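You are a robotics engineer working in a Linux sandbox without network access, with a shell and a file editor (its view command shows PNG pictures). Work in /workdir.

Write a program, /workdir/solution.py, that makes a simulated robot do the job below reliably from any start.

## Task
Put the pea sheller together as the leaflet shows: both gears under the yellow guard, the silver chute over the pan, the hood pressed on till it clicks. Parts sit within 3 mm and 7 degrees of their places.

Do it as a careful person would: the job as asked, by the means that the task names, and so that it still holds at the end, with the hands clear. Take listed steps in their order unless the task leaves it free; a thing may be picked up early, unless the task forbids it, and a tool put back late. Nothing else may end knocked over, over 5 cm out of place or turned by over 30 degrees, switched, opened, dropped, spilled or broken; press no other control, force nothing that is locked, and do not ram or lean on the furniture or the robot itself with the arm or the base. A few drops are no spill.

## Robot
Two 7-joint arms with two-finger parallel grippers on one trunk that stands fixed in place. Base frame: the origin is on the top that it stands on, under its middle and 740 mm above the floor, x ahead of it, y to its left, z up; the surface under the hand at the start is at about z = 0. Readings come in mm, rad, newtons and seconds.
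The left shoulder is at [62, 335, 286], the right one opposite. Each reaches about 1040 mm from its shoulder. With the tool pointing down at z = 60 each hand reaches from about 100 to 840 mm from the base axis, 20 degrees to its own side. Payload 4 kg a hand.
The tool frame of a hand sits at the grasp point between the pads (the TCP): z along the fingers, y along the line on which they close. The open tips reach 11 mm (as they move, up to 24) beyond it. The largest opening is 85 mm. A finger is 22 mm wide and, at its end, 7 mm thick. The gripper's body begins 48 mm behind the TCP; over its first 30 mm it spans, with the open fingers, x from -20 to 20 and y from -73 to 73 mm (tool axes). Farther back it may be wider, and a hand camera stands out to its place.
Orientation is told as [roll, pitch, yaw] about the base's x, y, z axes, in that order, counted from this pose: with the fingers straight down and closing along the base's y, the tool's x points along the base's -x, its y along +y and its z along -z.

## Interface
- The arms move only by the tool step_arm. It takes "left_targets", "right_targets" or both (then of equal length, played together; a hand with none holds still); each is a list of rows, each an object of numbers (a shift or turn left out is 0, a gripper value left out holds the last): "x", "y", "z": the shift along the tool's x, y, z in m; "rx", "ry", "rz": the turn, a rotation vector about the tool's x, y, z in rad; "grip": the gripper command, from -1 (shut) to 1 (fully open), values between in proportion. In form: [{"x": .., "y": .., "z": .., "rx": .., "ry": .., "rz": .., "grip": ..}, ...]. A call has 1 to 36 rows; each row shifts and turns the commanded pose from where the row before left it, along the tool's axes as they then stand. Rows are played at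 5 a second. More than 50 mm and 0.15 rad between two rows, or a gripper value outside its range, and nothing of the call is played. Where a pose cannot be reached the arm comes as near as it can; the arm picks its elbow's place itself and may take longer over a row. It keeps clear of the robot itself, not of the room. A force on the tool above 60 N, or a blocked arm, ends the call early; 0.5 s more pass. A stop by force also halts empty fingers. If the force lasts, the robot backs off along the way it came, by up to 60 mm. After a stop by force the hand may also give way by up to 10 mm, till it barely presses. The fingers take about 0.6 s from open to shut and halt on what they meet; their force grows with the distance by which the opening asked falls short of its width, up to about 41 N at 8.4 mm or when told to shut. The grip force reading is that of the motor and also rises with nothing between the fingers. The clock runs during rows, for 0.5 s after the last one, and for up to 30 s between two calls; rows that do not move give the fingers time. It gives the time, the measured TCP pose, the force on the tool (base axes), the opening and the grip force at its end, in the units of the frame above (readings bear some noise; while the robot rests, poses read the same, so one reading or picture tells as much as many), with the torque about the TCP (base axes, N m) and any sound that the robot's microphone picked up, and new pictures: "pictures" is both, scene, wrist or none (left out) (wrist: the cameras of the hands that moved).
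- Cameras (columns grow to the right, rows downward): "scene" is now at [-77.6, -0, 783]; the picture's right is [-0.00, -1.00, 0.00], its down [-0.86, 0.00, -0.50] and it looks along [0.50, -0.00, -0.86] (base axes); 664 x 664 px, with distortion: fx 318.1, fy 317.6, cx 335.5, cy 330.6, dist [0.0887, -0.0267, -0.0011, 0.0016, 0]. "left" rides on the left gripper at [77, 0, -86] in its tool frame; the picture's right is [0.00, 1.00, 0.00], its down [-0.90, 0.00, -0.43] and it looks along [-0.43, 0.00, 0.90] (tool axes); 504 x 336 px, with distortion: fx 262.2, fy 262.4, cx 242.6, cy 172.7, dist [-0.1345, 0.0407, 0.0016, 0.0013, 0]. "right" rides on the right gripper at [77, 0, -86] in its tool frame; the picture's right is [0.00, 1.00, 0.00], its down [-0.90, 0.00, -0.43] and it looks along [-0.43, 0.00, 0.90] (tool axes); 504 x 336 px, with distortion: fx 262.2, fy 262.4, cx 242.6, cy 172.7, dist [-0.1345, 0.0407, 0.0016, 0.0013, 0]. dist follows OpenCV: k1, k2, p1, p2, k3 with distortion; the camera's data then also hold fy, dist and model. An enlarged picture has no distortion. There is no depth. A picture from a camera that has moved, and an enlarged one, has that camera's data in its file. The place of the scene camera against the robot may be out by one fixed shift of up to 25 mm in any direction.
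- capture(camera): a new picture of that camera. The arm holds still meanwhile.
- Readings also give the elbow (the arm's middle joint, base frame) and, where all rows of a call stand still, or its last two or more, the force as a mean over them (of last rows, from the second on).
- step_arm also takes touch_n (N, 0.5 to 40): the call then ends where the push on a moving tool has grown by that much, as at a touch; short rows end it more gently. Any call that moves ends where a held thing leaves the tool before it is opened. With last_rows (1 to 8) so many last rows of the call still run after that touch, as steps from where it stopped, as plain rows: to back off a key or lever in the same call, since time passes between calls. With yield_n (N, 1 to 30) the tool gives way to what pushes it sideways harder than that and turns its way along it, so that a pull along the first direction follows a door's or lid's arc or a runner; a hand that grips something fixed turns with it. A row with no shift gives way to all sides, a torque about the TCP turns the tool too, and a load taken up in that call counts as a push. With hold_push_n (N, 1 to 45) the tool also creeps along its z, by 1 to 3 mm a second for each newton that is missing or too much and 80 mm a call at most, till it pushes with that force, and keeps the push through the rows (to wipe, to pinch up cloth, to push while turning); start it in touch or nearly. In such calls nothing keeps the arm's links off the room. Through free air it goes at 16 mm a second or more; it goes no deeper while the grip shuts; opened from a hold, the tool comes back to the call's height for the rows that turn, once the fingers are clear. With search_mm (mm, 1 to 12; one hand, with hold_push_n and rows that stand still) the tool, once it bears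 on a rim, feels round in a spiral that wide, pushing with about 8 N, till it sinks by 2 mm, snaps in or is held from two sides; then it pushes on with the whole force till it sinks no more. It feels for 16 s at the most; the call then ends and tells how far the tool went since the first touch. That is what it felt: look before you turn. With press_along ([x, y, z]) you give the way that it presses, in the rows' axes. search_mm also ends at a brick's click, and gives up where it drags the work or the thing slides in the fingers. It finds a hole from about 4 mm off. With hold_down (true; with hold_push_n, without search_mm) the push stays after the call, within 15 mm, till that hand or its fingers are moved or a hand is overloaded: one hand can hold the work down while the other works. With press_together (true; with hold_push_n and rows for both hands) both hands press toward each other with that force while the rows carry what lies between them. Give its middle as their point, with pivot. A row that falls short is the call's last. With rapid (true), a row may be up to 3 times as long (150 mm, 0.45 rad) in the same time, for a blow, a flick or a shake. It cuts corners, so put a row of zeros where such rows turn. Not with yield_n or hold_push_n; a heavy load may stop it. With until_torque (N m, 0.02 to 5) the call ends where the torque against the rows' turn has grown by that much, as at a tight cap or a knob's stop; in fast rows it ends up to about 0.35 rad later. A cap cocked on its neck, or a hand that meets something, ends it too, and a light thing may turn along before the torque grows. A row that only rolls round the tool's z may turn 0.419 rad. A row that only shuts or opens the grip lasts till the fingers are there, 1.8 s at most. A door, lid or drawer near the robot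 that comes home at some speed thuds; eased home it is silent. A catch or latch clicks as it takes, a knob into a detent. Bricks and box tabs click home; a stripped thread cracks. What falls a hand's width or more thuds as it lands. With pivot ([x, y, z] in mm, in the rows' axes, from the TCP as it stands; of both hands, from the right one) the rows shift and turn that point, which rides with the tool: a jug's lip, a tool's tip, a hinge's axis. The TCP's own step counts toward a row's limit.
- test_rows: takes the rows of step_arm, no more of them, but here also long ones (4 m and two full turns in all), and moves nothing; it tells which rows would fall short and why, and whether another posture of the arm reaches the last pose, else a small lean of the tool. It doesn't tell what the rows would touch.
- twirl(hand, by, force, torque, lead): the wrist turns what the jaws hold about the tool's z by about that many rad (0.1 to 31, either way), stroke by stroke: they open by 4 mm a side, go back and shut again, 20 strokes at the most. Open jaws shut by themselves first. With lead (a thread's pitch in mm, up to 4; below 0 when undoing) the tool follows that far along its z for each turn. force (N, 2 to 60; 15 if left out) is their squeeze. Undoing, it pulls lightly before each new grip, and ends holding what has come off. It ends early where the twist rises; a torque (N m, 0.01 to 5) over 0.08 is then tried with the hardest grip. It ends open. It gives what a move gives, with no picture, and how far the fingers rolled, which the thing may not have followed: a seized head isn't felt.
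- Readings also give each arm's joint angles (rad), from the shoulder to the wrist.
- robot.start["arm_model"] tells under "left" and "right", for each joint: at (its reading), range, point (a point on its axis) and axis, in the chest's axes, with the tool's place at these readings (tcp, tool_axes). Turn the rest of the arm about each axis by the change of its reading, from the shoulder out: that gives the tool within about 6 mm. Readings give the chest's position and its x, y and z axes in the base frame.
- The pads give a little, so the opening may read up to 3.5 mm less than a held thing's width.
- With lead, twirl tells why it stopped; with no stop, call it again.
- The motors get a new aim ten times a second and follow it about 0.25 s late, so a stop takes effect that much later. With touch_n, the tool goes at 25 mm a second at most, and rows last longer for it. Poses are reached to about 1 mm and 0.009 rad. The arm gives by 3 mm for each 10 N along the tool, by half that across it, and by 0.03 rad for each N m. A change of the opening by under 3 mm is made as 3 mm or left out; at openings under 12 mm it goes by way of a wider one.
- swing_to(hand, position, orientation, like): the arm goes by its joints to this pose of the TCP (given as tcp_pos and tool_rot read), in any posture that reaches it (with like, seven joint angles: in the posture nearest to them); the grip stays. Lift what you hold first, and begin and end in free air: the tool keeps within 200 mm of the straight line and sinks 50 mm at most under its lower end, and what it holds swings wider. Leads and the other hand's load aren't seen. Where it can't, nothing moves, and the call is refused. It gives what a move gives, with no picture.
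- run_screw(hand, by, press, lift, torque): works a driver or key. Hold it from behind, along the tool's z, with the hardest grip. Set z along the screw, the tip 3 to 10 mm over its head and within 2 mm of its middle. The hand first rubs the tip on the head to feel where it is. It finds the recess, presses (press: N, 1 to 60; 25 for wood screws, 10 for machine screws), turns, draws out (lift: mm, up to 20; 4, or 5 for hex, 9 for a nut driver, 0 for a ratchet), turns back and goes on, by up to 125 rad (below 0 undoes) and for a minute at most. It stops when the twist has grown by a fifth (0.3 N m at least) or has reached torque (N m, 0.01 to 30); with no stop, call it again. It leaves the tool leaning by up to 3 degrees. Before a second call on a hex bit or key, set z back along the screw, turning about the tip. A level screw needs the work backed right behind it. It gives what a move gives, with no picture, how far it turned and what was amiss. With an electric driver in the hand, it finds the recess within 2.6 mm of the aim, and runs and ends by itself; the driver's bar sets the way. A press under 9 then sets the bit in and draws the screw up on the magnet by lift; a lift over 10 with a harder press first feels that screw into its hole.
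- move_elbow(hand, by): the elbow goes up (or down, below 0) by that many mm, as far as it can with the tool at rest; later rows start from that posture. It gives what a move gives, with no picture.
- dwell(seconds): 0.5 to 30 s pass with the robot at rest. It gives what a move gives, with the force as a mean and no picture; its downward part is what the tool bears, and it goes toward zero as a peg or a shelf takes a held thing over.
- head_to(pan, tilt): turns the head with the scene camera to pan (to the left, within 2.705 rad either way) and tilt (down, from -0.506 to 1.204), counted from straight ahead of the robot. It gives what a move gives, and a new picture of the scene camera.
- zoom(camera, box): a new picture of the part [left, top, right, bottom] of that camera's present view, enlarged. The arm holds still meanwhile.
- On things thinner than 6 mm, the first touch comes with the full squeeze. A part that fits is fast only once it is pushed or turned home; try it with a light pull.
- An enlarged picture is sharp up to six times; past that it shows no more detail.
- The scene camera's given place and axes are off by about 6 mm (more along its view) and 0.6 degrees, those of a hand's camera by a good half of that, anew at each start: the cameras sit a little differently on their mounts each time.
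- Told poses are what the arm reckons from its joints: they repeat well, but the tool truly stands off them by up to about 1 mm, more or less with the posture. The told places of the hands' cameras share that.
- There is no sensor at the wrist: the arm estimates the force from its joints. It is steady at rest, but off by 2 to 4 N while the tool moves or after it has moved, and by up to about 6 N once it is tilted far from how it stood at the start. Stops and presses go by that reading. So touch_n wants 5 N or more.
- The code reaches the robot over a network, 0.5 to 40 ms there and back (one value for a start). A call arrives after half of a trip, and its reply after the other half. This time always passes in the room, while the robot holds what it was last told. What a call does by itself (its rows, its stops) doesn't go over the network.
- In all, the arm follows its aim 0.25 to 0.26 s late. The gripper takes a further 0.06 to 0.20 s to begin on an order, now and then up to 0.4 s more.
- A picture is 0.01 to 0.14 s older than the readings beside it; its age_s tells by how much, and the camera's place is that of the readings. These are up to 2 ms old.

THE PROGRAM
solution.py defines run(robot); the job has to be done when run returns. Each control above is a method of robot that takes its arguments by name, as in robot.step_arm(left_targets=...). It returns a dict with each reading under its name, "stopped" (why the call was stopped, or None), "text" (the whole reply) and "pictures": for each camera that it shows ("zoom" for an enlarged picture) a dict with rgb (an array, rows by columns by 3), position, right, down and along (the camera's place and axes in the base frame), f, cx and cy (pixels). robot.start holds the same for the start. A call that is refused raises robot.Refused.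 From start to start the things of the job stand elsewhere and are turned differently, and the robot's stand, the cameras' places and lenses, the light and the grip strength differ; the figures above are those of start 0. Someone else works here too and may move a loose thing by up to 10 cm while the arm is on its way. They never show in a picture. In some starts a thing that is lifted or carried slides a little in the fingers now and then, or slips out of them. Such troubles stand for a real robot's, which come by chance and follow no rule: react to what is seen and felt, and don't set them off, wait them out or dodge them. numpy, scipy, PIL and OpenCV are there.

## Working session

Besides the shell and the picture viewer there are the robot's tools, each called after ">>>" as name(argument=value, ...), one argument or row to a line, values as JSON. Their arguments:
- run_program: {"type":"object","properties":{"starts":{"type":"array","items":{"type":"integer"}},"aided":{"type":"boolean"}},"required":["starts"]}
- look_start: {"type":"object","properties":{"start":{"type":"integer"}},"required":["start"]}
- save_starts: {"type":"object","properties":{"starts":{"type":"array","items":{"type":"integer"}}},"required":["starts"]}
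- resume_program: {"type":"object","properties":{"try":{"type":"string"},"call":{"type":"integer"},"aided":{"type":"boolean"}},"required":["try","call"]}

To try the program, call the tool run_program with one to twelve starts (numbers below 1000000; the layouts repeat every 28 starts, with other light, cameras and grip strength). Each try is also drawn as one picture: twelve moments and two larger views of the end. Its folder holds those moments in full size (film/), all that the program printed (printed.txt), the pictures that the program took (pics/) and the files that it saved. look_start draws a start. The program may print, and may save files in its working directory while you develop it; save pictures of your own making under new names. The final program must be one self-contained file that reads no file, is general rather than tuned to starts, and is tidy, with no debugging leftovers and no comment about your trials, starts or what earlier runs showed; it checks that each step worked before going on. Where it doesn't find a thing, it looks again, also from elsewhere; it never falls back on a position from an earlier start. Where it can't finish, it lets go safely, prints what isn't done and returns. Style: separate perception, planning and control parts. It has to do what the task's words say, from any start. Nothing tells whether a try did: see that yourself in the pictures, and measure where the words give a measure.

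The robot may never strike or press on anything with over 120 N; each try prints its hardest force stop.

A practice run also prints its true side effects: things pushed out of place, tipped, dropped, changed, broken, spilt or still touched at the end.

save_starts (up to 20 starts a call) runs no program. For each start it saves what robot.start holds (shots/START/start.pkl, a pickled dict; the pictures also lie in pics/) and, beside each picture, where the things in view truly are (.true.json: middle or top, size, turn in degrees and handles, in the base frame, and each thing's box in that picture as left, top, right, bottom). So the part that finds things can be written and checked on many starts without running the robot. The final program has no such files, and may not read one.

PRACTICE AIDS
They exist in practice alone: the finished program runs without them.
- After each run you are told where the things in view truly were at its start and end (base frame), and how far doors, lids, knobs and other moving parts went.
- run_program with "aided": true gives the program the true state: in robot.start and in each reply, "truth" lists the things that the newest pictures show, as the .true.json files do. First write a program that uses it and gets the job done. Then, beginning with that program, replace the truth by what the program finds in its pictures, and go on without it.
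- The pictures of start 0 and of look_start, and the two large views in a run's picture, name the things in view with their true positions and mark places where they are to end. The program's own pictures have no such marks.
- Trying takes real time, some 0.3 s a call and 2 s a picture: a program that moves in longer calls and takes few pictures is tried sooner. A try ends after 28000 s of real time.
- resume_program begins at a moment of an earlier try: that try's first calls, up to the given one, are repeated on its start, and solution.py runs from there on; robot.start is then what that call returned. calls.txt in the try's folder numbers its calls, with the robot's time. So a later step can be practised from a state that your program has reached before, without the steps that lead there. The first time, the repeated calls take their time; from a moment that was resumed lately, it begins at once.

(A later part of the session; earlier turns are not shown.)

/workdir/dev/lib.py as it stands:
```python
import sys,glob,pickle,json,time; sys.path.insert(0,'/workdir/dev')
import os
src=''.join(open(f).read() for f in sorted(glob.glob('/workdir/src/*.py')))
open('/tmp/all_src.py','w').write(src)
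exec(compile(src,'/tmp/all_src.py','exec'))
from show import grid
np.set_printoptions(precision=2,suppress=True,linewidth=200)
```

```bash
cd /workdir && cat src/60_job.py
```

```text
# =============================================================================================
# The job
# =============================================================================================

class Setback(Exception):
    """Something went wrong that another attempt may mend."""


class Stuck(Exception):
    """The job can't go on."""


class Mover:
    """Takes the hands from place to place, and notices when that fails."""

    def __init__(self, rig, planner):
        self.rig, self.planner = rig, planner
        self.fall = None        # where a part was last lost from the fingers

    def check_load(self, arm):
        if arm.load and arm.width < arm.load.width - 4.2:
            name, arm.load, self.fall = arm.load.kind.name, None, arm.tool[:3, 3]
            raise Setback(f'the {name} slipped out of the fingers')

    def follow(self, arm, path, stride=47):
        arrived = self.rig.travel(arm, path, stride)
        if self.rig.blocked:
            self.planner.leeway = -12
        self.check_load(arm)
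        if not arrived:
            raise Setback(f'the {arm.name} hand fell short of where it was sent')

    def try_going(self, arm, goals):
        """Go to the first of these poses to which there is a way; that pose, or None."""
        for goal in goals:
            path = self.planner.route(arm, goal)
            if path:
                self.follow(arm, path)
                return goal
        return None

    def go(self, arm, *goals):
        """Go to one of these poses, if need be by way of home; that pose."""
        goal = self.try_going(arm, goals)
        if goal is None and not arm.at_home:
            self.park(arm)
            goal = self.try_going(arm, goals)
        if goal is None:
            raise Setback(f'the {arm.name} hand has no clear way')
        return goal

    def park(self, arm):
        if arm.at_home:
            return
        path = self.planner.way_home(arm)
        if not path:
            raise Setback(f'the {arm.name} hand has no clear way home')
        self.follow(arm, path)
        self.rig.settle(arm)
        self.check_load(arm)
        if not arm.at_home and self.try_going(arm, [arm.home]) is None:
            raise Setback(f'the {arm.name} arm could not swing home')

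    def clear_way_for(self, arm):
        for other in self.rig.arms:
            if other is not arm:
                self.park(other)


class Scout:
    """Finds out where things are, and keeps the bench's record of them true."""

    def __init__(self, mover, cameras, bench):
        self.mover, self.planner, self.arms = mover, mover.planner, mover.rig.arms
        self.cameras, self.bench = cameras, bench
        self.calibrated = []
        self.mirages = []       # the kind and the place of each sighting that a closer look disproved
        self.lots = np.random.default_rng(0)

    def in_reach(self, points):
        reach = np.min([np.linalg.norm(points[:, :2] - arm.chain.shoulder[:2], axis=1) for arm in self.arms], axis=0)
        return (reach < 1080) & (points[:, 0] > -80)

    def overview(self):
        for arm in self.arms:
            self.mover.park(arm)
        return self.cameras.overview()

    def first_views(self):
        """The table as the head sees it, and then as each hand does from high above."""
        yield self.overview()
        for arm in self.arms:
            self.mover.clear_way_for(arm)
            ahead = np.array([450, .3 * arm.chain.shoulder[1], 0])
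            if self.mover.try_going(arm, self.planner.lookouts(arm, ahead, 520, [(1.6, 0), (.4, 0)])) is not None:
                yield self.cameras.all_round(arm)

    def find_frame(self):
        for view in self.first_views():
            self.find_leaflet(view)
            for frame in discover(view, {FRAME: 1}, lambda kind, points: self.in_reach(points)):
                self.bench.frame = Body(FRAME.shape, planar(*frame.pose[:2, 3], yaw_of(frame.pose)))
                self.bench.ground += footprint(self.bench.frame)
                return True
        raise Setback('the frame is not in sight')

    def find_leaflet(self, view):
        at = discover_leaflet(view, self.in_reach)
        if at is not None:
            self.bench.loose = [thing for thing in self.bench.loose if thing.kind is not LEAFLET]
            self.bench.loose.append(Thing(LEAFLET.shape, planar(*at[:2, 3], yaw_of(at)), 8, LEAFLET))

    def circle(self, arm, body, height, distance):
        """Take a hand round a body, halting at up to four sides; each time, the point at which its camera aims."""
        self.mover.clear_way_for(arm)
        for bearing, tilt in ((.5, 0), (1.6, .3), (2.7, -.2), (3.8, .1)):
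            bearings = itertools.product((bearing, bearing - .35, bearing + .35), (tilt, tilt - .3, tilt + .3))
            middle = np.r_[body.pose[:2, 3], height]
            if self.mover.try_going(arm, self.planner.lookouts(arm, middle, distance, bearings)) is not None:
                yield middle

    def calibrate(self, arm):
        """Look at the frame from all sides, to learn where it is and how the hand's camera sits on its mount."""
        frame, views = self.bench.frame, []
        for middle in self.circle(arm, frame, 72, 290):
            views.append(self.cameras.close_up(arm, [middle], 135, but=frame))
            if not self.calibrated and len(views) == 1:
                seen = locate_near(views[0], FRAME, frame.pose, 50)
                if seen.score < SURE:
                    views.clear()
                    continue
                correction = planar(*seen.pose[:2, 3], yaw_of(seen.pose)) @ inverse(frame.pose)
                for body in self.bench.bodies():
                    body.pose = correction @ body.pose
        spread = (2, 2, .3, .002, .002, .003) if self.calibrated else (6, 6, .3, .002, .002, .03)
        at, error, score = calibrate(views, frame.pose, spread) if len(views) > 1 else (None, None, 0)
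        if score < SURE:
            raise Setback(f"the {arm.name} hand's camera could not be checked against the frame")
        self.cameras.errors[arm.name] = self.cameras.errors[arm.name] @ error
        if not self.calibrated:
            frame.pose = at
        arm.correct((frame.pose - at)[:3, 3])
        self.calibrated.append(arm)
        return True

    def correct_overview(self, view):
        """Correct the scene camera's pose by where it shows the frame."""
        frame = self.bench.frame.pose
        view.hiders += self.bench.seated
        seen = locate_near(view, FRAME, frame, 50)
        if seen.score > SURE - .15:
            error = inverse(view.camera) @ frame @ inverse(seen.pose) @ view.camera
            self.cameras.errors['scene'] = self.cameras.errors['scene'] @ error
            view.camera = view.camera @ error
        view.hiders.append(Body(FRAME.shape, frame, 2))

    def take_stock(self, view):
        """Check the known things against a view, and look in it for those that are missing."""
        fixed, things, claims = view.hiders, list(self.bench.loose), []
        for thing in things:
            view.hiders = fixed + [other for other in things if other is not thing]
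            level = thing.kind is not LEAFLET and not thing.astray
            seen = level and refine(view, thing.shape, thing.pose, lying_spread(thing.kind), 3)
            if seen and seen.shown > .6:
                self.bench.loose.remove(thing)
                if seen.score > SURE - .08:
                    claims.append((thing.kind, replace(seen, pose=thing.pose, score=seen.score + .08)))
        view.hiders = fixed + [Body(thing.shape, thing.pose, max(4, thing.blur)) for thing in self.bench.loose]
        for kinds in ((REST,), PARTS):
            self.look_for(view, kinds, claims=[claim for claim in claims if claim[0] in kinds])

    def look_for(self, view, kinds, **options):
        """Enter in the record the missing things of these kinds that a view shows on the table."""
        def allowed(kind, points):
            fooled = sum(np.linalg.norm(points[:, :2] - spot[:2], axis=1) < 25
                         for other, spot in self.mirages if other is kind)
            return (fooled < 2) & self.in_reach(points) & ~self.bench.on_board(points)
        for thing in discover(view, {kind: self.bench.missing(kind) for kind in kinds}, allowed, **options):
            self.bench.add(thing.kind, thing.pose)

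    def survey(self):
        view = self.overview()
        self.correct_overview(view)
        self.find_leaflet(view)
        self.take_stock(view)
        return view

    def search(self, view, kinds, looks):
        """Find the missing parts of these kinds, lying in any way: in an overview, and then with the hands'
        cameras, first at hidden places and where one fell."""
        grid = np.stack(np.meshgrid(np.arange(0, 1060, 30.), np.arange(-600, 500, 30.), 20.), axis=-1).reshape(-1, 3)
        grid = grid[self.in_reach(grid) & (self.bench.within_table(grid) > -110)]
        grid = grid[[min(body.clearance(point[None]) for body in view.hiders) > 0 for point in grid]]
        need = np.where(view.shows(grid), .1, 1)
        if self.mover.fall is not None:
            need *= .05 + np.exp(-np.sum((grid - self.mover.fall)[:, :2] ** 2, axis=1) / 220 ** 2)
        for looks_left in range(looks, -1, -1):
            self.look_for(view, kinds, anyhow=True)
            if not any(self.bench.missing(kind) for kind in kinds):
                return
            if looks_left:
                arm, seen = self.go_looking(grid, need)
                need[seen] *= .15
                view = self.cameras.all_round(arm)
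                view.hiders += [self.bench.frame, *self.bench.seated]
                self.take_stock(view)
        self.mirages.clear()

    def go_looking(self, grid, need):
        """Take a hand to where it sees the most of the points that need a look; the arm, and those points."""
        options, bodies = [], self.bench.bodies() + [Body(HEAD_POST, np.eye(4))] + [arm.foot for arm in self.arms]
        for arm, target in itertools.product(self.arms, thinned(grid[need > .5 * need.max()], 12)):
            for tool in self.planner.lookouts(arm, target, 330, [(.4, 0), (1.6, 0), (3.1, 0), (3.1, .6)]):
                local = apply(inverse(tool @ arm.mount), grid)
                seen = np.all(np.abs(local[:, :2]) < local[:, 2:] * (.75, .45), axis=1) & (local[:, 2] < 520)
                if self.planner.strain(arm, tool) < np.inf and seen.any():
                    seen[seen] = in_sight(grid[seen], apply(tool, arm.mount[:3, 3]), bodies)
                    options.append((need[seen].sum(), arm, tool, seen))
        for _, arm, tool, seen in sorted(options, key=lambda option: -option[0]):
            self.mover.clear_way_for(arm)
            if self.mover.try_going(arm, [tool]) is not None:
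                return arm, seen
        raise Setback('there is nowhere left to look from')

    def look_closely(self, arm, thing):
        """Find a thing exactly, from a hand that stands before it."""
        kind = thing.kind
        view = self.cameras.close_up(arm, apply(thing.pose, kind.shape.verts), 24, but=thing)
        if thing.astray:
            seen = locate(view, kind.shape, [thing.pose], 5, (2, 2, 1, .02, .02, .02))
        else:
            seen = locate_afresh(view, kind, thing.pose)
        if seen.score < SURE - .15 * thing.astray:
            self.doubt(arm, thing)
            raise Setback(f'the {kind.name} is not where it was seen')
        thing.pose = right_way_round(view, kind, seen).pose

    def check_grip(self, arm, also=()):
        """See how the part sits in the fingers; the view in which that was seen, with some other points."""
        load = arm.load
        view = self.cameras.close_up(arm, np.vstack([apply(arm.held().pose, load.kind.shape.verts), *also]), 14)
        seen = locate_held(view, load.kind, arm.tool, load.grip)
        if seen.score < SURE - .1:
            raise Setback(f'the {load.kind.name} is not seen in the fingers')
        load.grip = inverse(arm.tool) @ seen.pose
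        view.hiders.append(arm.held())
        return view

    def check_aim(self, arm, step):
        """See the held part and its seat in one picture, and correct the arm's reckoning by it."""
        frame = self.bench.frame
        seat = apply(frame.pose, step.seat)
        view = self.check_grip(arm, [seat + 45 * way for way in (X, -X, Y, -Y)])
        view.hiders.remove(frame)
        seen = refine(view, FRAME.shape, frame.pose, (1.5, 1.5, .4, .002, .002, .003), 2.6)
        if seen.shown > .1 and seen.score > SURE * ramp(seen.shown, .05, .3):
            arm.correct(seat - apply(seen.pose, step.seat))

    def face(self, arm, points, but=None):
        """Take a hand to where its camera sees the most of these points."""
        bodies, bearings = self.bench.bodies(but), itertools.product(np.arange(8) * np.pi / 4, (0, .35, -.35))
        tools = self.planner.lookouts(arm, points.mean(0), 230, bearings)
        self.mover.clear_way_for(arm)
        self.mover.go(arm, *sorted(tools, key=lambda at: -in_sight(points, apply(at, arm.mount[:3, 3]), bodies).sum()))

    def inspect(self, thing):
        """Find a thing and its neighbours exactly, with whichever hand gets a view of them."""
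        for arm in sorted(self.arms, key=lambda arm: abs(np.linalg.norm(thing.centre - arm.chain.shoulder) - 600)):
            try:
                self.face(arm, apply(thing.pose, thinned(thing.shape.points, 150)), but=thing)
            except Setback:
                continue
            self.look_closely(arm, thing)
            view = self.cameras.close_up(arm, [thing.centre], ELBOW_ROOM)
            for other in self.bench.loose:
                near = 0 < np.linalg.norm(other.centre - thing.centre) < ELBOW_ROOM
                if near and other.kind is not LEAFLET and not other.astray:
                    view.hiders.remove(other)
                    seen = locate_near(view, other.kind, other.pose, 10)
                    other.pose = seen.pose if seen.score > CLEAR else other.pose
                    view.hiders.append(other)
            return

    def check_seat(self, arm, step):
        """Whether a part that was felt to go home is in its seat; one that is plainly caught above it counts as
        loose again. The first look is from where the hand is."""
        seat, shape = self.bench.seat(step), step.kind.shape
        for from_here in (True, False):
            if not from_here:
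                self.face(arm, apply(seat, thinned(shape.points, 150)))
            seen = locate_seated(self.cameras.close_up(arm, apply(seat, shape.verts), 20), step.kind, seat)
            home = np.linalg.norm(apply(seen.pose, shape.middle) - apply(seat, shape.middle)) < 4.5
            if home and seen.score > SURE - .08:
                break
        else:
            if seen.score > SURE + .15:
                self.bench.add(step.kind, seen.pose, astray=True)
                return False
        self.bench.fill(step)
        return True

    def doubt(self, arm, thing):
        """Forget a thing that wasn't as it was seen. If it lay astray, or has misled before, look all round there."""
        again = any(kind is thing.kind and np.linalg.norm(spot - thing.centre) < 25 for kind, spot in self.mirages)
        self.bench.loose.remove(thing)
        self.mirages.append((thing.kind, thing.centre))
        if again or thing.astray:
            self.hunt(arm, thing, [thing.kind])

    def hunt(self, arm, body, kinds):
        """Look from all sides for missing parts of these kinds, lying in any way round where a body is or was, and
        then whether the parts that only stand in a low rim have been knocked out of it."""
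        centre, height = np.r_[body.pose[:2, 3], 72], 95 if body is self.bench.frame else body.centre[2]
        views = [self.cameras.in_detail(arm, middle, 140) for middle in self.circle(arm, body, height, 310)]
        if len(views) < 2:
            return
        for kind in kinds:
            self.fish(Dragnet(views, kind, centre, self.bench.bodies(), self.lots))
        for step in STEPS:
            thing = self.bench.sitter(step)
            if thing and step.kind in (PAN, GUARD):
                self.recheck(Dragnet(views, step.kind, centre, self.bench.bodies(thing), self.lots), step)

    def fish(self, net):
        """Enter in the record what a dragnet finds, which may have dropped into a seat or be caught above it."""
        steps = [step for step in STEPS if step.kind is net.kind and not self.bench.sitter(step)]
        seen = net.haul([shifted(self.bench.seat(step), Z * height) for step in steps for height in range(0, 65, 4)])
        if seen.score > SURE + .05:
            filled = [step for step in steps if self.bench.holds(step, seen.pose)]
            if filled:
                self.bench.fill(filled[0])
            else:
                self.bench.add(net.kind, seen.pose, astray=not net.kind.lies_flat(seen.pose))

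    def recheck(self, net, step):
        """Take a part off the record of seated ones if the views plainly show it elsewhere, or its seat empty."""
        home = net.fitted(step.kind.shape, self.bench.seat(step))
        if home.shown < .25 or (home.score > SURE and self.bench.holds(step, home.pose)):
            return
        seen = net.haul([home.pose])
        if seen.score > SURE + .1 and not self.bench.holds(step, seen.pose):
            self.bench.unseat(step, seen.pose)
        elif seen.score < SURE - .1:
            self.bench.seated.remove(self.bench.sitter(step))

    def track_down(self, kind):
        """Find a missing part about the frame or, failing that, anywhere on the table."""
        self.hunt(self.lots.choice(self.arms), self.bench.frame, [kind])
        if self.bench.missing(kind):
            self.search(self.survey(), [kind], 10)


class Job:
    """Handles the parts, step by step."""

    def __init__(self, robot):
        self.rig = Rig(robot)
        self.arms = self.rig.arms
        self.bench = Bench(self.arms)
        self.planner = Planner(self.arms, self.bench, self.rig.reaches)
        self.mover = Mover(self.rig, self.planner)
        self.scout = Scout(self.mover, Cameras(self.rig, self.bench), self.bench)
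        self.checked_fall = None

    def busy_arm(self):
        """The arm that is away from home, if one is."""
        return min(self.arms, key=lambda arm: arm.at_home)

    def approach(self, plan, things):
        """Bring a hand before one of these things and find it exactly; how 'plan' goes on from there, if at all."""
        for _ in range(4):
            transfer = plan(things)
            if transfer is None:
                return None
            arm, things = transfer.arm, [transfer.thing]
            self.mover.clear_way_for(arm)
            self.rig.open_to(arm, transfer.opening)
            self.mover.follow(arm, transfer.path)
            self.scout.look_closely(arm, transfer.thing)
            transfer = plan(things)
            if transfer and transfer.arm is arm and len(transfer.path) == 1:
                return transfer
        return None

    def next_move(self, step):
        """Stand ready to take a step's part or, if it can't be come at, to take a neighbour out of its way."""
        known, plan = self.bench.known(step.kind), functools.partial(self.planner.transfer, step)
        things = [thing for thing in known if self.bench.on_board(thing.centre)] or known
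        transfer = self.approach(plan, things)
        if not transfer:
            self.scout.inspect(things[0])
            transfer = self.approach(plan, things)
        if not transfer:
            neighbours = [other for other in self.bench.loose if other is not things[0] and other.kind in PARTS
                          and np.linalg.norm(other.centre - things[0].centre) < ELBOW_ROOM + other.shape.radius / 2]
            transfer = self.approach(functools.partial(self.planner.clearing, things[0]), neighbours)
        if not transfer:
            self.scout.doubt(self.busy_arm(), things[0])
            raise Setback(f'there is no way to take the {step.kind.name}')
        return transfer

    def pick(self, transfer):
        arm, thing, grasp = transfer.arm, transfer.thing, transfer.grasp
        tool, width = thing.pose @ grasp.closing, grasp.pinch.width
        self.rig.open_to(arm, transfer.opening)
        self.mover.follow(arm, [backed(tool, LOOK_BACK - 15)], 30)
        if not self.rig.feel(arm, tool, 5, 8):
            self.give_up(transfer, f'the fingers touched something at the {thing.kind.name}')
        self.rig.set_jaws(arm, max(width - thing.kind.squeeze, .3))
        if not width - 4 < arm.width < width + 2.5:
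            self.give_up(transfer, f'the fingers did not close on the {thing.kind.name}')
        self.bench.take(thing)
        arm.load = Load(thing.kind, inverse(grasp.held), width)
        self.mover.follow(arm, [shifted(arm.tool, shift) for shift in transfer.lift], 10)

    def give_up(self, transfer, reason):
        """Draw back from a grasp that has failed."""
        arm, thing = transfer.arm, transfer.thing
        self.rig.open_to(arm, transfer.opening)
        self.rig.travel(arm, [backed(thing.pose @ transfer.grasp.closing, LOOK_BACK)], 15)
        self.scout.doubt(arm, thing)
        raise Setback(reason)

    def release(self, arm, spare, *retreat):
        """Open by that much, and go through these poses."""
        self.rig.set_jaws(arm, arm.load.width + spare)
        arm.load = None
        self.rig.travel(arm, list(retreat), 20)

    def lay_down(self, arm, spot):
        kind = arm.load.kind
        self.mover.go(arm, shifted(spot.release @ inverse(arm.load.grip), 25 * Z))
        with contextlib.suppress(Setback):
            self.scout.check_grip(arm)
        tool = spot.release @ inverse(arm.load.grip)
        if angle_between(tool, arm.tool) < .5 and height_of(tool, arm.load.width) > -5:
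            self.mover.follow(arm, [shifted(tool, 15 * Z)], 20)
        lowest = min(apply(arm.held().pose, kind.shape.verts)[:, 2].min() + 1, height_of(arm.tool, arm.load.width) - 1)
        self.rig.feel(arm, shifted(arm.tool, -Z * lowest), 3, 7)
        self.mover.check_load(arm)
        self.release(arm, 20, backed(arm.tool, 30), shifted(backed(arm.tool, 30), 35 * Z))
        self.bench.add(kind, spot.rest)

    def put_back(self, arm):
        """Lay down what the hand holds, wherever there is room."""
        spot = self.planner.way_down(arm)
        if not spot:
            self.mover.park(arm)
            spot = self.planner.way_down(arm)
        if not spot:
            raise Setback(f'there is no room to lay the {arm.load.kind.name} down')
        self.lay_down(arm, spot)

    def line_up(self, arm, step):
        """Hold the part right over its seat; the tool's pose when the part is seated."""
        hover = Z * (step.mouth + HOVER - step.seat[2])
        for _ in range(5):
            self.scout.check_aim(arm, step)
            held = inverse(arm.load.grip)
            target = min(self.planner.seat_poses(step), key=lambda at: angle_between(at @ held, arm.tool))
            if step.kind in (CRANK, PLAIN):
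                roll = rotvec_of((target @ held)[:3, :3] @ arm.tool[:3, :3].T) @ target[:3, 0]
                target = target @ pose(rotation=turn(-X * roll))
            tool = target @ held
            if not self.planner.can_seat(arm, step, target, held, arm.load.width, 0):
                raise Setback(f'the {step.kind.name} sits badly in the fingers')
            if gap_between(shifted(tool, hover), arm.tool) < 5 and angle_between(tool, arm.tool) < .07:
                return tool
            self.mover.go(arm, shifted(tool, hover))
        raise Setback(f"the {step.kind.name} won't keep still in the fingers")

    def lower(self, arm, step, tool):
        """Lower the part by feel; whether it got down to its seat."""
        def short():
            self.mover.check_load(arm)
            return arm.tool[2, 3] - tool[2, 3] - step.drop > 2.5
        self.rig.feel(arm, shifted(tool, Z * (step.drop or -1)), 3.5, 11)
        for _ in range(2):
            if short() and not step.drop:
                self.rig.probe(arm)
        return not short()

    def insert(self, arm, step, target):
        depth = step.mouth - step.seat[2]
        self.mover.go(arm, shifted(target @ inverse(arm.load.grip), Z * (depth + HOVER)))
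        for offset in ((0, 0), (0, 0), (1.2, 0), (-1.2, 0)):
            tool = shifted(self.line_up(arm, step), self.bench.frame.pose[:3, :2] @ offset)
            self.mover.follow(arm, [shifted(tool, Z * (depth + 4))], 8)
            if self.lower(arm, step, tool):
                return self.release(arm, 8, shifted(arm.tool, 15 * Z), shifted(arm.tool, max(depth + 35, 60) * Z))
            self.mover.follow(arm, [shifted(arm.tool, Z * (depth + HOVER - (arm.tool - tool)[2, 3]))], 10)
        raise Setback(f"the {step.kind.name} doesn't go down into its seat")

    def place(self, step):
        """Take a part to its seat, or to a better place on the table; whether it is then seated."""
        if self.bench.missing(step.kind):
            self.scout.track_down(step.kind)
        if self.bench.sitter(step):
            return True
        if not self.bench.known(step.kind):
            raise Setback(f'no {step.kind.name} is to be found')
        transfer = self.next_move(step)
        self.pick(transfer)
        if transfer.laying:
            self.lay_down(transfer.arm, transfer.laying)
            return False
        self.rig.heard = ''
        self.insert(transfer.arm, step, transfer.target)
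        if not self.scout.check_seat(transfer.arm, step):
            raise Setback(f'the {step.kind.name} is caught above its seat')
        return True

    def press_home(self, step):
        """Press on the hood's handle with shut fingertips, harder and harder, until it clicks."""
        arm, frame = self.busy_arm(), self.bench.frame.pose
        top = apply(frame, step.seat + Z * (HOOD.shape.hi[2] + tip_reach(0)))
        tools = [pose(top + 25 * Z, frame[:3, :3] @ turn(Z * k * np.pi / 2) @ TOOL_DOWN) for k in range(4)]
        self.rig.set_jaws(arm, 0)
        above = self.mover.go(arm, *sorted(tools, key=lambda tool: abs(spin_between(arm.tool, tool))))
        self.rig.feel(arm, shifted(above, -28 * Z), 3, 6)
        if abs(arm.tool[2, 3] - top[2]) < 4:
            for newtons in (15, 25, 35, 45):
                if not self.rig.heard_click():
                    self.rig.press(arm, newtons)
            if not self.rig.heard_click():
                self.rig.play(arm, between(arm.aim, shifted(arm.aim, -4.5 * Z), 1))
        self.rig.travel(arm, [shifted(arm.tool, 85 * Z)], 15)
        self.rig.set_jaws(arm, 50)
        if not self.rig.heard_click():
            self.bench.unseat(step, self.bench.seat(step))
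            raise Setback('the hood did not click')

    def attempt(self, step):
        """Make one move toward doing a step, or an earlier one that has come undone; whether all these are done."""
        undone = [other for other in STEPS[:STEPS.index(step) + 1] if not self.bench.sitter(other)]
        if undone and not (self.place(undone[0]) and len(undone) == 1):
            return False
        if step.kind is HOOD and not self.rig.heard_click():
            self.press_home(step)
        return True

    def recover(self):
        for arm in self.arms:
            if arm.load:
                self.put_back(arm)
        fall, frame = self.mover.fall, self.bench.frame
        if fall is not self.checked_fall and np.linalg.norm((fall - frame.pose[:3, 3])[:2]) < 220:
            self.checked_fall = fall
            self.scout.hunt(self.busy_arm(), frame, self.bench.lost())
        if self.scout.calibrated:
            self.scout.survey()

    def persist(self, tries, action, *arguments):
        """Repeat an action until it says that it is done, recovering from setbacks."""
        trouble = None
        for _ in range(tries):
            try:
                if trouble:
                    self.recover()
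                trouble = None
                if action(*arguments):
                    return
            except Setback as setback:
                print(f'Setback: {setback}.')
                trouble = setback
        raise Stuck(trouble or 'it takes too many moves')

    def prepare(self):
        self.persist(2, self.scout.find_frame)
        for arm in self.arms:
            self.persist(3, self.scout.calibrate, arm)
        with contextlib.suppress(Setback):
            self.scout.search(self.scout.survey(), PARTS, 4)

    def fit(self, step):
        self.persist(12, self.attempt, step)

    def wind_up(self):
        """Lay down whatever is still held, and take the hands away."""
        for arm in sorted(self.arms, key=lambda arm: arm.at_home):
            for _ in range(3):
                with contextlib.suppress(Setback):
                    if arm.load:
                        self.put_back(arm)
                    self.mover.park(arm)


def run(robot):
    job = Job(robot)
    try:
        job.prepare()
        for step in STEPS:
            job.fit(step)
        print('The pea sheller is put together, and its hood has clicked.')
    except Stuck as trouble:
        undone = [step.kind.name for step in STEPS if not job.bench.sitter(step)]
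        print(f'Stopped, as {trouble}. Not in place:', ', '.join(undone))
    job.wind_up()
```

```bash
cd /workdir && cat src/50_control.py && sed -n '1,300p' src/20_kit.py
```

```text
# =============================================================================================
# Control: the arms and the cameras
# =============================================================================================

def tool_pose(position, angles):
    return pose(position, Rotation.from_euler('xyz', angles).as_matrix() @ TOOL_DOWN)


def camera_pose(picture):
    axes = np.c_[picture['right'], picture['down'], picture['along']]
    return pose(picture['position'], Rotation.from_matrix(axes).as_matrix())


class Arm:
    """One arm: what was last read of it, and what it holds."""

    def __init__(self, name, start):
        self.name = name
        self.chain = Chain(start['arm_model'][name], pose(start['chest position'], np.transpose(start['chest axes'])))
        self.ready = np.array([.1, .1, 0, 1.1, 0, 1.65, 1.57])
        self.home = self.chain.forward(self.ready)[0]
        self.porch = self.chain.forward(self.ready + .5 * np.eye(7)[0])[0]     # from here the joints swing home
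        self.parked = self.chain.bodies(self.ready, 85, 8)
        self.foot = self.parked[0]
        self.load = None
        self.trail = []             # the waypoints that the hand has passed since it was last at home
        self.bias = np.zeros(3)     # from where the joints say that the tool is, to where it is
        self.read(start)
        self.aim = self.tool
        self.mount = inverse(self.tool) @ camera_pose(start['pictures'][name])

    def read(self, reply):
        self.tool = tool_pose(self.bias + reply[f'{self.name}_tcp_pos'], reply[f'{self.name}_tool_rot'])
        self.joints = np.array(reply[f'{self.name}_joint angles'], float)
        self.width = float(np.clip(reply[f'{self.name}_gripper_width'], 0, 85))
        self._bodies = None

    def sent_to(self, aim):
        """Keep track of the commanded pose, from which rows count. It isn't told, but each call ends close to it."""
        close = gap_between(aim, self.tool) < 2.5 and angle_between(aim, self.tool) < .025
        self.aim = part_way(aim, self.tool, .15 if close else 1)

    def correct(self, shift):
        """From now on, take the tool to be that far across the table from where it was thought to be."""
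        shift = shift * (1, 1, 0)
        self.bias, self.tool, self.aim = self.bias + shift, shifted(self.tool, shift), shifted(self.aim, shift)

    @property
    def at_home(self):
        return gap_between(self.tool, self.home) < 15

    def bodies(self):
        self._bodies = self._bodies or self.chain.bodies(self.joints, self.width, 8)
        return self._bodies

    def hand(self):
        return Body(draw_hand(round(self.load.width if self.load else self.width)), self.tool, .8)

    def held(self):
        return Body(self.load.kind.shape, self.tool @ self.load.grip, 1)


class Rig:
    """The robot's controls, in poses instead of rows."""

    def __init__(self, robot):
        self.robot = robot
        self.arms = [Arm(name, robot.start) for name in HANDS]
        self.heard = ''
        self.blocked = False        # whether the room stopped an arm in the last rows played

    def call(self, control, **arguments):
        reply = getattr(self.robot, control)(**arguments)
        for arm in self.arms:
            if f'{arm.name}_tcp_pos' in reply:
                arm.read(reply)
        self.heard += str(reply.get('heard') or '')
        return reply

    @staticmethod
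    def rows(start, poses):
        steps = [inverse(a) @ b for a, b in zip([start] + poses, poses)]
        return [dict(zip(('x', 'y', 'z', 'rx', 'ry', 'rz'), map(float, np.r_[step[:3, 3] / 1000, rotvec_of(step)])))
                for step in steps]

    def reaches(self, arm, waypoints):
        """Whether the robot says that the arm can follow a path once the other one is parked."""
        try:
            reply = self.robot.test_rows(**{f'{arm.name}_targets': self.rows(arm.aim, waypoints[:36])})
        except self.robot.Refused:
            return False
        in_the_way = 'other arm' in reply['text'] and not all(other.at_home for other in self.arms if other is not arm)
        return in_the_way or 'fall short' not in reply['text']

    def play(self, arm, poses, **options):
        """Go through the poses, one a row; whether that ended unhindered."""
        for first in range(0, len(poses), 36):
            batch = poses[first:first + 36]
            stopped = self.call('step_arm', **{f'{arm.name}_targets': self.rows(arm.aim, batch)}, **options)['stopped']
            arm.sent_to(arm.tool if stopped else batch[-1])
            self.blocked = 'blocked' in (stopped or '')
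            if stopped:
                return False
        return True

    def travel(self, arm, waypoints, stride=47):
        """Go along straight lines through free air, halting at corners; whether the hand got there.
        An arm that is blocked on the way goes back a little."""
        poses, ends, joints = [], [arm.aim] + waypoints, arm.joints
        arm.trail = ends[:-1] if arm.at_home else arm.trail + ends[:-1]
        for index, (start, goal) in enumerate(zip(ends, waypoints)):
            if gap_between(start, goal) > .02 or angle_between(start, goal) > .001:
                leg, joints = paced(arm.chain, joints, start, goal, stride)
                poses += leg
                onward = ends[min(index + 2, len(waypoints))] - goal
                if gap_between(start, goal) > 8 and unit((goal - start)[:3, 3]) @ unit(onward[:3, 3]) < .8:
                    poses.append(goal)
        unhindered = self.play(arm, poses or waypoints[-1:])
        if self.blocked and poses:
            passed = np.argmin([gap_between(at, arm.tool) + 300 * angle_between(at, arm.tool) for at in poses])
            self.play(arm, between(arm.aim, (ends[:1] * 2 + poses)[passed], 20))
            self.blocked = True
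        return unhindered and gap_between(arm.tool, waypoints[-1]) < 6 and angle_between(arm.tool, waypoints[-1]) < .05

    def settle(self, arm):
        """Swing the joints back to their usual posture, with the hand at home."""
        angles = Rotation.from_matrix(arm.home[:3, :3] @ TOOL_DOWN.T).as_euler('xyz')
        with contextlib.suppress(self.robot.Refused):
            self.call('swing_to', hand=arm.name, position=(arm.home[:3, 3] - arm.bias).tolist(),
                      orientation=angles.tolist(), like=arm.ready.tolist())
            arm.sent_to(arm.home)

    def feel(self, arm, goal, stride, touch):
        """Go slowly to a pose, and stop if the push on the tool grows by 'touch' newtons."""
        return self.play(arm, between(arm.aim, goal, stride), touch_n=touch)

    def set_jaws(self, arm, width):
        self.call('step_arm', **{f'{arm.name}_targets': [{'grip': float(np.clip(width / 42.5 - 1, -1, 1))}]})

    def open_to(self, arm, width):
        if abs(arm.width - width) > 3:
            self.set_jaws(arm, width)

    def probe(self, arm):
        """With a part caught on a rim, feel round in a spiral until it sinks."""
        self.call('step_arm', **{f'{arm.name}_targets': [{'z': 0.0}] * 5}, hold_push_n=12, search_mm=4,
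                  press_along=(-arm.tool[2, :3]).tolist())
        arm.sent_to(arm.tool)

    def press(self, arm, newtons):
        """Push along the tool with that force. The arm gives, so the commanded pose then lies well past the tool."""
        self.call('step_arm', **{f'{arm.name}_targets': [{'z': 0.0}] * 12}, hold_push_n=newtons)
        arm.sent_to(arm.tool)

    def heard_click(self):
        return 'click' in self.heard or 'snap' in self.heard


class Cameras:
    """Takes enlarged pictures, with each camera's pose corrected by what has been learnt of its error."""

    def __init__(self, rig, bench):
        self.rig, self.bench = rig, bench
        self.lenses = rig.robot.start['pictures']
        self.errors = {name: np.eye(4) for name in self.lenses}

    def frame_of(self, name, camera, points):
        """The box in a camera's plain picture that holds these points."""
        lens = self.lenses[name]
        local = apply(inverse(camera @ self.errors[name]), points)
        flat = np.clip(local[:, :2] / np.maximum(local[:, 2:], 1), -1.1, 1.1)
        squared = np.sum(flat ** 2, axis=1, keepdims=True)
        first, second = lens.get('dist', (0, 0))[:2]
        pixels = flat * (1 + first * squared + second * squared ** 2) * lens['f'] + (lens['cx'], lens['cy'])
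        size = np.array(lens['rgb'].shape[1::-1])
        lo, hi = np.clip(pixels.min(0), 0, size), np.clip(pixels.max(0), 0, size)
        extent = size * np.clip(np.max((hi - lo) / size), .22, 1)
        corner = np.clip((lo + hi - extent) / 2, 0, size - extent)
        return corner, extent

    def take(self, name, corner, extent, hiders):
        size = np.tile(self.lenses[name]['rgb'].shape[1::-1], 2)
        frame = np.clip(np.r_[corner, corner + extent], 0, size)
        picture = self.rig.call('zoom', camera=name, box=[int(side) for side in frame])['pictures']['zoom']
        bias = sum(arm.bias for arm in self.rig.arms if arm.name == name)
        return View(picture['rgb'], picture['f'], (picture['cx'], picture['cy']),
                    shifted(camera_pose(picture), bias) @ self.errors[name], hiders)

    def tiled(self, name, corner, extent, hiders):
        return stitched([self.take(name, corner + extent / 2 * np.array(tile) - 4, extent / 2 + 8, hiders)
                         for tile in itertools.product((0, 1), repeat=2)])

    def robot_bodies(self, but=None):
        limbs = [body for arm in self.rig.arms if arm is not but for body in arm.bodies()]
        return [Body(HEAD_POST, np.eye(4), 4)] + limbs

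    def overview(self):
        """The whole table, as the scene camera sees it."""
        corners = np.array([(x, y, 0) for x in (-40, 1090) for y in (-560, 520)])
        window = self.frame_of('scene', camera_pose(self.lenses['scene']), corners)
        return self.tiled('scene', *window, self.robot_bodies())

    def all_round(self, arm):
        """All that a hand's camera sees."""
        size = np.array(self.lenses[arm.name]['rgb'].shape[1::-1])
        return self.tiled(arm.name, np.zeros(2), size, self.robot_bodies(arm) + [arm.foot, arm.hand()])

    def window(self, arm, points, margin):
        """The box in the picture of a hand's camera that holds the space round these points."""
        around = (np.asarray(points)[:, None] + margin * np.vstack([np.eye(3), -np.eye(3)])).reshape(-1, 3)
        return self.frame_of(arm.name, arm.tool @ arm.mount, around)

    def close_up(self, arm, points, margin, but=None):
        """The space round these points, as a hand's camera sees it, with all known things in it."""
        hiders = [arm.hand(), Body(HEAD_POST, np.eye(4), 2), arm.foot, *self.bench.bodies(but)]
        return self.take(arm.name, *self.window(arm, points, margin), hiders)

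    def in_detail(self, arm, point, margin):
        """The space round a point, as a hand's camera sees it in four pictures."""
        hiders = [arm.hand(), Body(HEAD_POST, np.eye(4), 2), arm.foot]
        return self.tiled(arm.name, *self.window(arm, [point], margin), hiders)


# =============================================================================================
# The kit: drawings of the parts and of the hand, and the leaflet's steps
# =============================================================================================
# The frame's x runs from the gears to the crank and its y away from the pan; its origin is on
# the table between the cheeks. Each part is drawn as it sits in the frame.

SIDES = (-1, 1)
BOARD_TOP = 17.8
POST_TOP = 147.0
HALF_TURN = planar(0, 0, np.pi)


def rim(x, y, z, wall, chamfer, paint=None):
    """Four walls round the floor x by y, chamfered inside at the top."""
    def section(at, side):
        return [(at, z[0]), (at + side * wall, z[0]), (at + side * wall, z[1]),
                (at + side * chamfer, z[1]), (at, z[1] - 1.2 * chamfer)]
    return ([Prism(1, section(at, side), y[0] - wall, y[1] + wall, paint=paint) for at, side in zip(x, SIDES)]
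            + [Prism(0, section(at, side), x[0] - wall, x[1] + wall, paint=paint) for at, side in zip(y, SIDES)])


def draw_frame():
    prisms = [box((-114, 114), (-124.2, 73.8), (0, 17.3)),
              *rim((-29.3, 29.3), (-112.6, -23.9), (17.3, 24), 3.75, 1.1),
              box((-88.8, -52), (-27, 27), (63.7, 72), 'shade'),
              *rim((-84, -59.3), (-21.4, 21.4), (72, 80), 2.95, 1.25, 'shade')]
    post = [(11.1, 85.6), (21.9, 85.6), (21.9, 146.7), (13.5, 146.7), (11.1, 142.6)]
    pocket = [(29.1, 85.6), (37, 85.6), (37, 105.6), (31, 105.6), (29.1, 102.7)]
    stop = [(52, 79.4), (55.9, 79.4), (55.9, 101.5), (52.6, 101.5), (52, 100)]
    for s in SIDES:
        prisms.append(Prism(0, [(-46, 17.3), (46, 17.3), (37, 85.6), (-37, 85.6)], s * 40.1, s * 52, paint='shade'))
        for t in SIDES:
            prisms += [Prism(0, flipped(post, t), s * 40.1, s * 52, paint='shade'),
                       Prism(0, flipped(pocket, t), s * 40.1, s * 52, paint='shade'),
                       Prism(1, flipped(stop, s), t * 21.9, t * 35.9, paint='shade')]
    return Shape(prisms, 2.5, 'wood')


def draw_block(paint, height, groove_above, groove_below):
    cheek = [(9.54, 0), (10.64, 1.26), (10.64, height - 1.26), (9.54, height)]
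    cheek += [(5.98, height), (4.45, height - 1.63)] if groove_above else [(4.45, height)]
    cheek += [(4.45, 1.63), (5.98, 0)] if groove_below else [(4.45, 0)]
    flange = [(6.48, 1.93), (7.7, 0), (9.44, 0), (9.44, height), (7.7, height), (6.48, height - 1.93)]
    return Shape([box((-9.44, 9.44), (-4.45, 4.45), (4.46 * groove_below, height - 4.46 * groove_above))]
                 + [Prism(0, flipped(cheek, s), -9.44, 9.44) for s in SIDES]
                 + [Prism(1, flipped(flange, t), s * 9.54, s * 14.33) for s in SIDES for t in SIDES], 1, paint)


def draw_chute(paint, bar, floor, wall):
    return Shape([box((-51.4, 51.4), bar, (0, 17.6)), Prism(0, floor, -25.1, 25.1)]
                 + [Prism(0, wall, s * 25.1, s * 28) for s in SIDES], 2, paint)


def draw_roller(crank):
    prisms = [rod(12.9, -34, 34), rod(11.9, -76, -66.9, paint='silver'),
              rod(4, -66.9, 66.5 if crank else 59, paint='silver')]
    if crank:
        prisms += [box((66.5, 72.3), (-6, 6), (-59.2, 6.7), 'green'), rod(8.5, 73.6, 107.5, (0, -53.4), paint='shade')]
    return Shape(prisms, 2, 'red')


def draw_pan():
    def octagon(x, y, cut):
        half = [(-x, y - cut), (cut - x, y), (x - cut, y), (x, y - cut)]
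        return np.vstack([half, flipped(half, -1, -1)])
    outer, inner = octagon(28.5, 43.6, 3), octagon(26.85, 41.95, 2)
    walls = [Prism(2, [outer[k - 1], outer[k], inner[k], inner[k - 1]], 1, 33.9) for k in range(8)]
    return Shape([Prism(2, inner, 0, 1.6), *walls], 2, 'white', filleted=True)


def draw_guard():
    return Shape([box((-11.85, 11.85), (-20.85, 20.85), (72, 74.7)), box((-11.85, -9.15), (-20.85, 20.85), (0, 72))]
                 + [box((-9.15, 11.85), (s * 18.15, s * 20.85), (0, 72)) for s in SIDES],
                 1.5, 'yellow', shade=box((-10, 11), (-19, 19), (-1, 73)))


def draw_hood():
    skirt = [(23.55, 0), (26.1, 0), (26.1, 11), (22.2, 11), (22.2, 3)]
    tab = [(36, 1), (38.2, 1), (39.56, 4), (39.56, 11), (36, 11)]
    handle = [(-4.4, 15.45), (4.4, 15.45), (4.4, 29.3), (2.7, 31), (-2.7, 31), (-4.4, 29.3)]
    return Shape([box((-59, 59), (-26.2, 26.2), (11, 15.45)), Prism(0, handle, -20.25, 20.25)]
                 + [Prism(0, flipped(skirt, s), -57.2, 57.2) for s in SIDES]
                 + [Prism(1, flipped(tab, s), t * 15.2, t * 21.5) for s in SIDES for t in SIDES], 2, 'green')


def draw_rest():
    return Shape([box((-60, 60), (-24, 24), (0, 8))]
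                 + [box((s * 42, s * 50), (-12, 12), (8, 27)) for s in SIDES], 2.5, 'wood')


def draw_leaflet():
    return Shape([Prism(0, [(-96.5, 0), (54.5, 261.5), (56, 260.5), (-95, 0)], -210, 210),
                  box((-210, 210), (-95, 96.5), (0, 1.5)),
                  Prism(0, [(96.5, 1.5), (-20, 1.5), (-20, 128), (22, 201)], -70, 70)], 8, 'white')


@dataclass(eq=False)
class Pinch:
    """A way to hold a part between the pads. In each list the best choice comes first."""
    point: tuple            # the middle between the pads
    axis: np.ndarray        # the line on which they close
    width: float
    depths: tuple           # how far the tips may reach below the point
    slides: tuple = (0,)    # how far the pads may stand off it, either way
    skews: tuple = (0,)     # turns against the part, either way, that the closing jaws undo
    cost: float = 0.0
    radial: bool = False    # whether the tips point at the axis however the hand leans


@dataclass(eq=False)
class Kind:
    name: str
    shape: Shape
    count: int = 1
    pinches: tuple = ()
    twins: tuple = (np.eye(4),)     # turns that leave it looking the same
    downs: tuple = ()               # the directions in its own axes that can point down, the usual one first
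    squeeze: float = 9.0            # how much narrower than the part the jaws are set

    def __post_init__(self):
        self.downs = self.downs or self._stable_downs()

    def _stable_downs(self):
        hull, middle = ConvexHull(self.shape.verts), self.shape.skin.mean(0)
        downs = [-Z]
        for *normal, offset in hull.equations:
            normal = np.array(normal)
            if any(normal @ twin[:3, :3] @ down > .99 for down in downs for twin in self.twins):
                continue
            flat = rotation_between(normal, Z)[:2]
            foot = ConvexHull(self.shape.verts[np.abs(self.shape.verts @ normal + offset) < .2] @ flat.T)
            if np.max(foot.equations @ np.r_[flat @ middle, 1]) < -2:
                downs.append(normal)
        return tuple(downs)

    def resting(self, down, x, y, yaw):
        """Its pose when it lies on the table, that side down, with its middle over x, y."""
        rotation = turn(Z * yaw) @ rotation_between(down, -Z)
        middle = rotation @ self.shape.middle
        return pose((x - middle[0], y - middle[1], np.max(self.shape.verts @ down)), rotation)

    def rests(self):
        """Each different way for it to lie with its middle over the origin: that side down, at that pose."""
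        rests = [(down, self.resting(down, 0, 0, 0) @ twin) for twin in self.twins for down in self.downs]
        return [(down, at) for k, (down, at) in enumerate(rests)
                if all(at[2, :3] @ other[2, :3] < .99 for _, other in rests[:k])]

    def tipping(self, rest, way):
        """The point about which it tips that way from a resting pose, and up to what angle it would fall back."""
        verts, middle = apply(rest, self.shape.verts), apply(rest, self.shape.skin.mean(0))
        foot = verts[verts[:, 2] < .2]
        sides = ConvexHull((foot - middle)[:, :2]).equations
        return foot[np.argmax(foot @ way)], np.arctan2(1, middle[2] * np.max(sides[:, :2] @ way[:2] / -sides[:, 2]))

    def readiness(self, down):
        """1 for a side down from which it can go into the frame as it lies, and less the more it has to be turned."""
        if self is CRANK:
            return 1.0
        rightable = any(abs(pinch.axis @ down) + abs(pinch.axis[2]) < .2 for pinch in self.pinches)
        return max(-twin[2, :3] @ down for twin in self.twins) - .5 * (bool(self.pinches) and not rightable)

    def lies_ready(self, at):
        return self.readiness(self.down_of(at)[0]) > .99

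    def lies_flat(self, at):
        down, twin = self.down_of(at)
        return -twin[2, :3] @ down > .997 and apply(at, self.shape.verts)[:, 2].min() < 2.5

    def down_of(self, at):
        """The nearest of its resting directions to a pose, and the twin of the pose that lies so."""
        return max(((down, at @ twin) for down in self.downs for twin in self.twins),
                   key=lambda pair: -pair[1][2, :3] @ pair[0])


@dataclass(eq=False)
class Thing(Body):
    kind: Kind = None
    astray: bool = False    # whether it rests on something else than the bare table


def block_kind(name, paint, height, groove_above, groove_below, depth):
    middle = (0, 0, height / 2)
    twins = [np.eye(4), HALF_TURN]
    if groove_above and groove_below:
        twins += [twin @ pose((0, 0, height), turn(X * np.pi)) for twin in twins]
    pinches = (Pinch(middle, X, 18.9, (depth, 7, 6.5 - height / 2), (0, 5, 11)),
               Pinch(middle, Y, 28.7, (7, 6.5 - height / 2), (0, 3.5, 8), cost=1.5),
               Pinch(middle, Z, height, (7, 0), (0, 8, 14), cost=3))
    return Kind(name, draw_block(paint, height, groove_above, groove_below), 2, pinches, tuple(twins))


SKEWS = (0, .2, .4)
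END_TO_END = Pinch((0, 0, 0), X, 68, (-5.5,), cost=2.5, radial=True)
QUARTER_ROLLS = tuple(pose(rotation=turn(X * k * np.pi / 2)) for k in range(4))

FRAME = Kind('frame', draw_frame(), downs=(-Z,))
LEAFLET = Kind('leaflet', draw_leaflet(), downs=(-Z,))
REST = Kind('roller rest', draw_rest(), twins=(np.eye(4), HALF_TURN), downs=(-Z,))
PAN = Kind('pea pan', draw_pan(), 1,
           (Pinch((0, 0, 22), X, 57, (8, 1), (0, 15, 30)), Pinch((0, 0, 17), Z, 33.9, (-14,), (0, 25), cost=2),
            *(Pinch((0, 42.8 * s, 22), Y, 1.7, (4,), cost=3) for s in SIDES),
            *(Pinch((27.7 * s, 0, 22), X, 1.7, (4,), cost=3) for s in SIDES)),
           (np.eye(4), HALF_TURN), squeeze=5)
BRONZE = block_kind('bronze bearing', 'bronze', 14, True, False, 3.8)
NYLON = block_kind('nylon bearing', 'white', 27, True, True, -1.5)
PRESSURE = block_kind('pressure block', 'black', 19.9, False, True, .5)
CRANK = Kind('crank roller', draw_roller(True), 1,
             (*(Pinch((0, 0, 0), axis, 26, (8, 3), (0, 20), SKEWS[:2]) for axis in (Z, Y)), END_TO_END),
             downs=(unit(-Y - .082 * Z), unit(Y - .082 * Z)))
PLAIN = Kind('plain roller', draw_roller(False), 1,
             (Pinch((-8, 0, 0), Y, 26, (8, 3), (0, 16), SKEWS), END_TO_END), QUARTER_ROLLS, downs=(-Z,))
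HULL = Kind('hull chute',
            draw_chute('red', (-31.45, -25.6), [(-31.45, 20.4), (-31.45, 17.6), (31.5, 0), (31.5, 3.2)],
                       [(-25.4, 0), (-25.4, 35.5), (31.5, 14.4), (31.5, 0)]),
            1, (Pinch((0, 0, 14), X, 56, (7, -5), (0, 12)),
                *(Pinch((43 * s, -28.5, 9), Y, 5.9, (5,), cost=3) for s in SIDES)))
FEED = Kind('feed chute',
            draw_chute('silver', (25.25, 31.2), [(31.2, 20.7), (31.2, 17.6), (-31.5, 28.8), (-31.5, 31.7)],
                       [(25.2, 0), (25.2, 35.7), (-31.5, 45.6), (-31.5, 30.8), (-16.7, 0)]),
            1, (Pinch((0, 0, 23), X, 56, (7, -3), (0, 12)),
                *(Pinch((43 * s, 28.2, 9), Y, 5.9, (5,), cost=3) for s in SIDES)))
GUARD = Kind('gear guard', draw_guard(), 1,
             (Pinch((0, 0, 58), Y, 41.7, (7,), (0, 8)), Pinch((0, 0, 64), X, 23.7, (9,), (0, 10), cost=2)), squeeze=6)
HOOD = Kind('hood', draw_hood(), 1,
            (Pinch((0, 0, 23), Y, 10.1, (4.8,), (0, 10), SKEWS), Pinch((0, 0, 23), X, 44, (4.8,), cost=1.5),
             Pinch((0, 0, 8), Y, 52.4, (5,), (0, 35), cost=2.5),
             *(Pinch((35 * s, 22 * t, 7.7), Z, 15.45, (9,), cost=2.5) for s in SIDES for t in SIDES)),
            (np.eye(4), HALF_TURN), squeeze=12)
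PARTS = (HOOD, CRANK, HULL, PLAIN, GUARD, BRONZE, PAN, FEED, NYLON, PRESSURE)


@dataclass(eq=False)
class Step:
    """One part to set into the frame, straight down."""
    kind: Kind
    seat: tuple             # where its origin ends, in the frame's axes
    mouth: float            # the height of its origin when it is just clear of all that it passes
    drop: float = 0.0       # how far above its seat it is let go, where the fingers can't follow it down
    lean: float = .3        # how far from upright the hand may be that sets it
    turns: tuple = ()       # the ways round that it may sit, if they aren't its twins

    def __post_init__(self):
        self.turns = self.turns or self.kind.twins


STEPS = (
    Step(PAN, (0, -68.3, BOARD_TOP), 26, lean=1.),
    *(Step(BRONZE, (46 * s, 0, 86), POST_TOP) for s in SIDES),
    Step(CRANK, (0, 0, 99.5), POST_TOP + 4, turns=QUARTER_ROLLS[1::2] + QUARTER_ROLLS[:1]),
    *(Step(NYLON, (46 * s, 0, 100), POST_TOP) for s in SIDES),
    Step(PLAIN, (0, 0, 126.5), POST_TOP + 4),
    *(Step(PRESSURE, (46 * s, 0, 127), POST_TOP, drop=5) for s in SIDES),
    Step(HULL, (0, 54, 86), POST_TOP),
    Step(FEED, (0, -53.8, 86), POST_TOP),
    Step(GUARD, (-71.7, 0, 72), 140),
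    Step(HOOD, (0, 0, 139.5), POST_TOP, lean=.6),
)


def tip_reach(width):
    """How far the fingertips reach past the TCP at an opening."""
    return min(24.0, np.sqrt(57.15 ** 2 - (width / 2 - 4.9) ** 2) - 32.04) if width > 10 else 24.0


@functools.cache
def draw_hand(width):
    """The gripper with its camera, in the tool's axes, at an opening in whole mm."""
    tip, half = tip_reach(width), width / 2
    knuckle = 61 + width / 7
    prisms = [box((-20, 20), (-24, 24), (-60, -48)), box((-30, 30), (-42, 42), (-85, -60)),
              rod(46, -185, -85, axis=2), box((-57, -37), (-16, 16), (-122, -85)),
              box((40, 100), (-15, 15), (-120, -82)), box((35, 82), (-45, 45), (-178, -130))]
    finger = [(half, tip), (half + 6.5, tip), (half + 13, tip - 8), (half + 14, tip - 37), (half, tip - 37)]
    links = [(half + 3, tip - 37), (half + 24, tip - 37), (half + 30, tip - 45), (knuckle, -62), (knuckle, -76),
             (20, -76), (8, -55)]
    for s in SIDES:
        corners = flipped(links, s)
        prisms += [Prism(0, flipped(finger, s), -11, 11), Prism(0, corners[ConvexHull(corners).vertices], -20, 20)]
    return Shape(prisms, 5)


HEAD_POST = Shape([rod(52, 0, 45, axis=2), box((-38, 38), (-30, 30), (45, 92)), box((-95, 78), (-26, 26), (90, 114)),
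                   Prism(1, [(-20, 112), (18, 112), (-108, 690), (-142, 690)], -18, 18)], 12)
```

```bash
cd /workdir && python dev/cases.py size=700 '024_start222:n in (267,273)' ; ls runs/024_start222 runs/024_start222/film | head -60; ls runs/024_start222/pics | tail -30
```

```text
runs/024_start222:
calls.pkl
calls.txt
cases.pkl
film
film.png
log.txt
pics
printed.txt
solution.py
start.pkl
state0.pkl
state1.pkl
state10.pkl
state11.pkl
state12.pkl
state2.pkl
state3.pkl
state4.pkl
state5.pkl
state6.pkl
state7.pkl
state8.pkl
state9.pkl

runs/024_start222/film:
00_0s.png
01_24s.png
02_49s.png
03_95s.png
04_122s.png
05_166s.png
06_205s.png
07_263s.png
08_327s.png
09_413s.png
10_511s.png
11_620s.png
291_zoom.json
291_zoom.png
295_zoom.json
295_zoom.png
303_zoom.json
303_zoom.png
311_zoom.json
311_zoom.png
318_zoom.json
318_zoom.png
326_zoom.json
326_zoom.png
330_zoom.json
330_zoom.png
335_zoom.json
335_zoom.png
338_zoom.json
338_zoom.png
347_zoom.json
347_zoom.png
352_zoom.json
352_zoom.png
357_zoom.json
357_zoom.png
367_zoom.json
367_zoom.png
370_zoom.json
370_zoom.png
376_zoom.json
376_zoom.png
```

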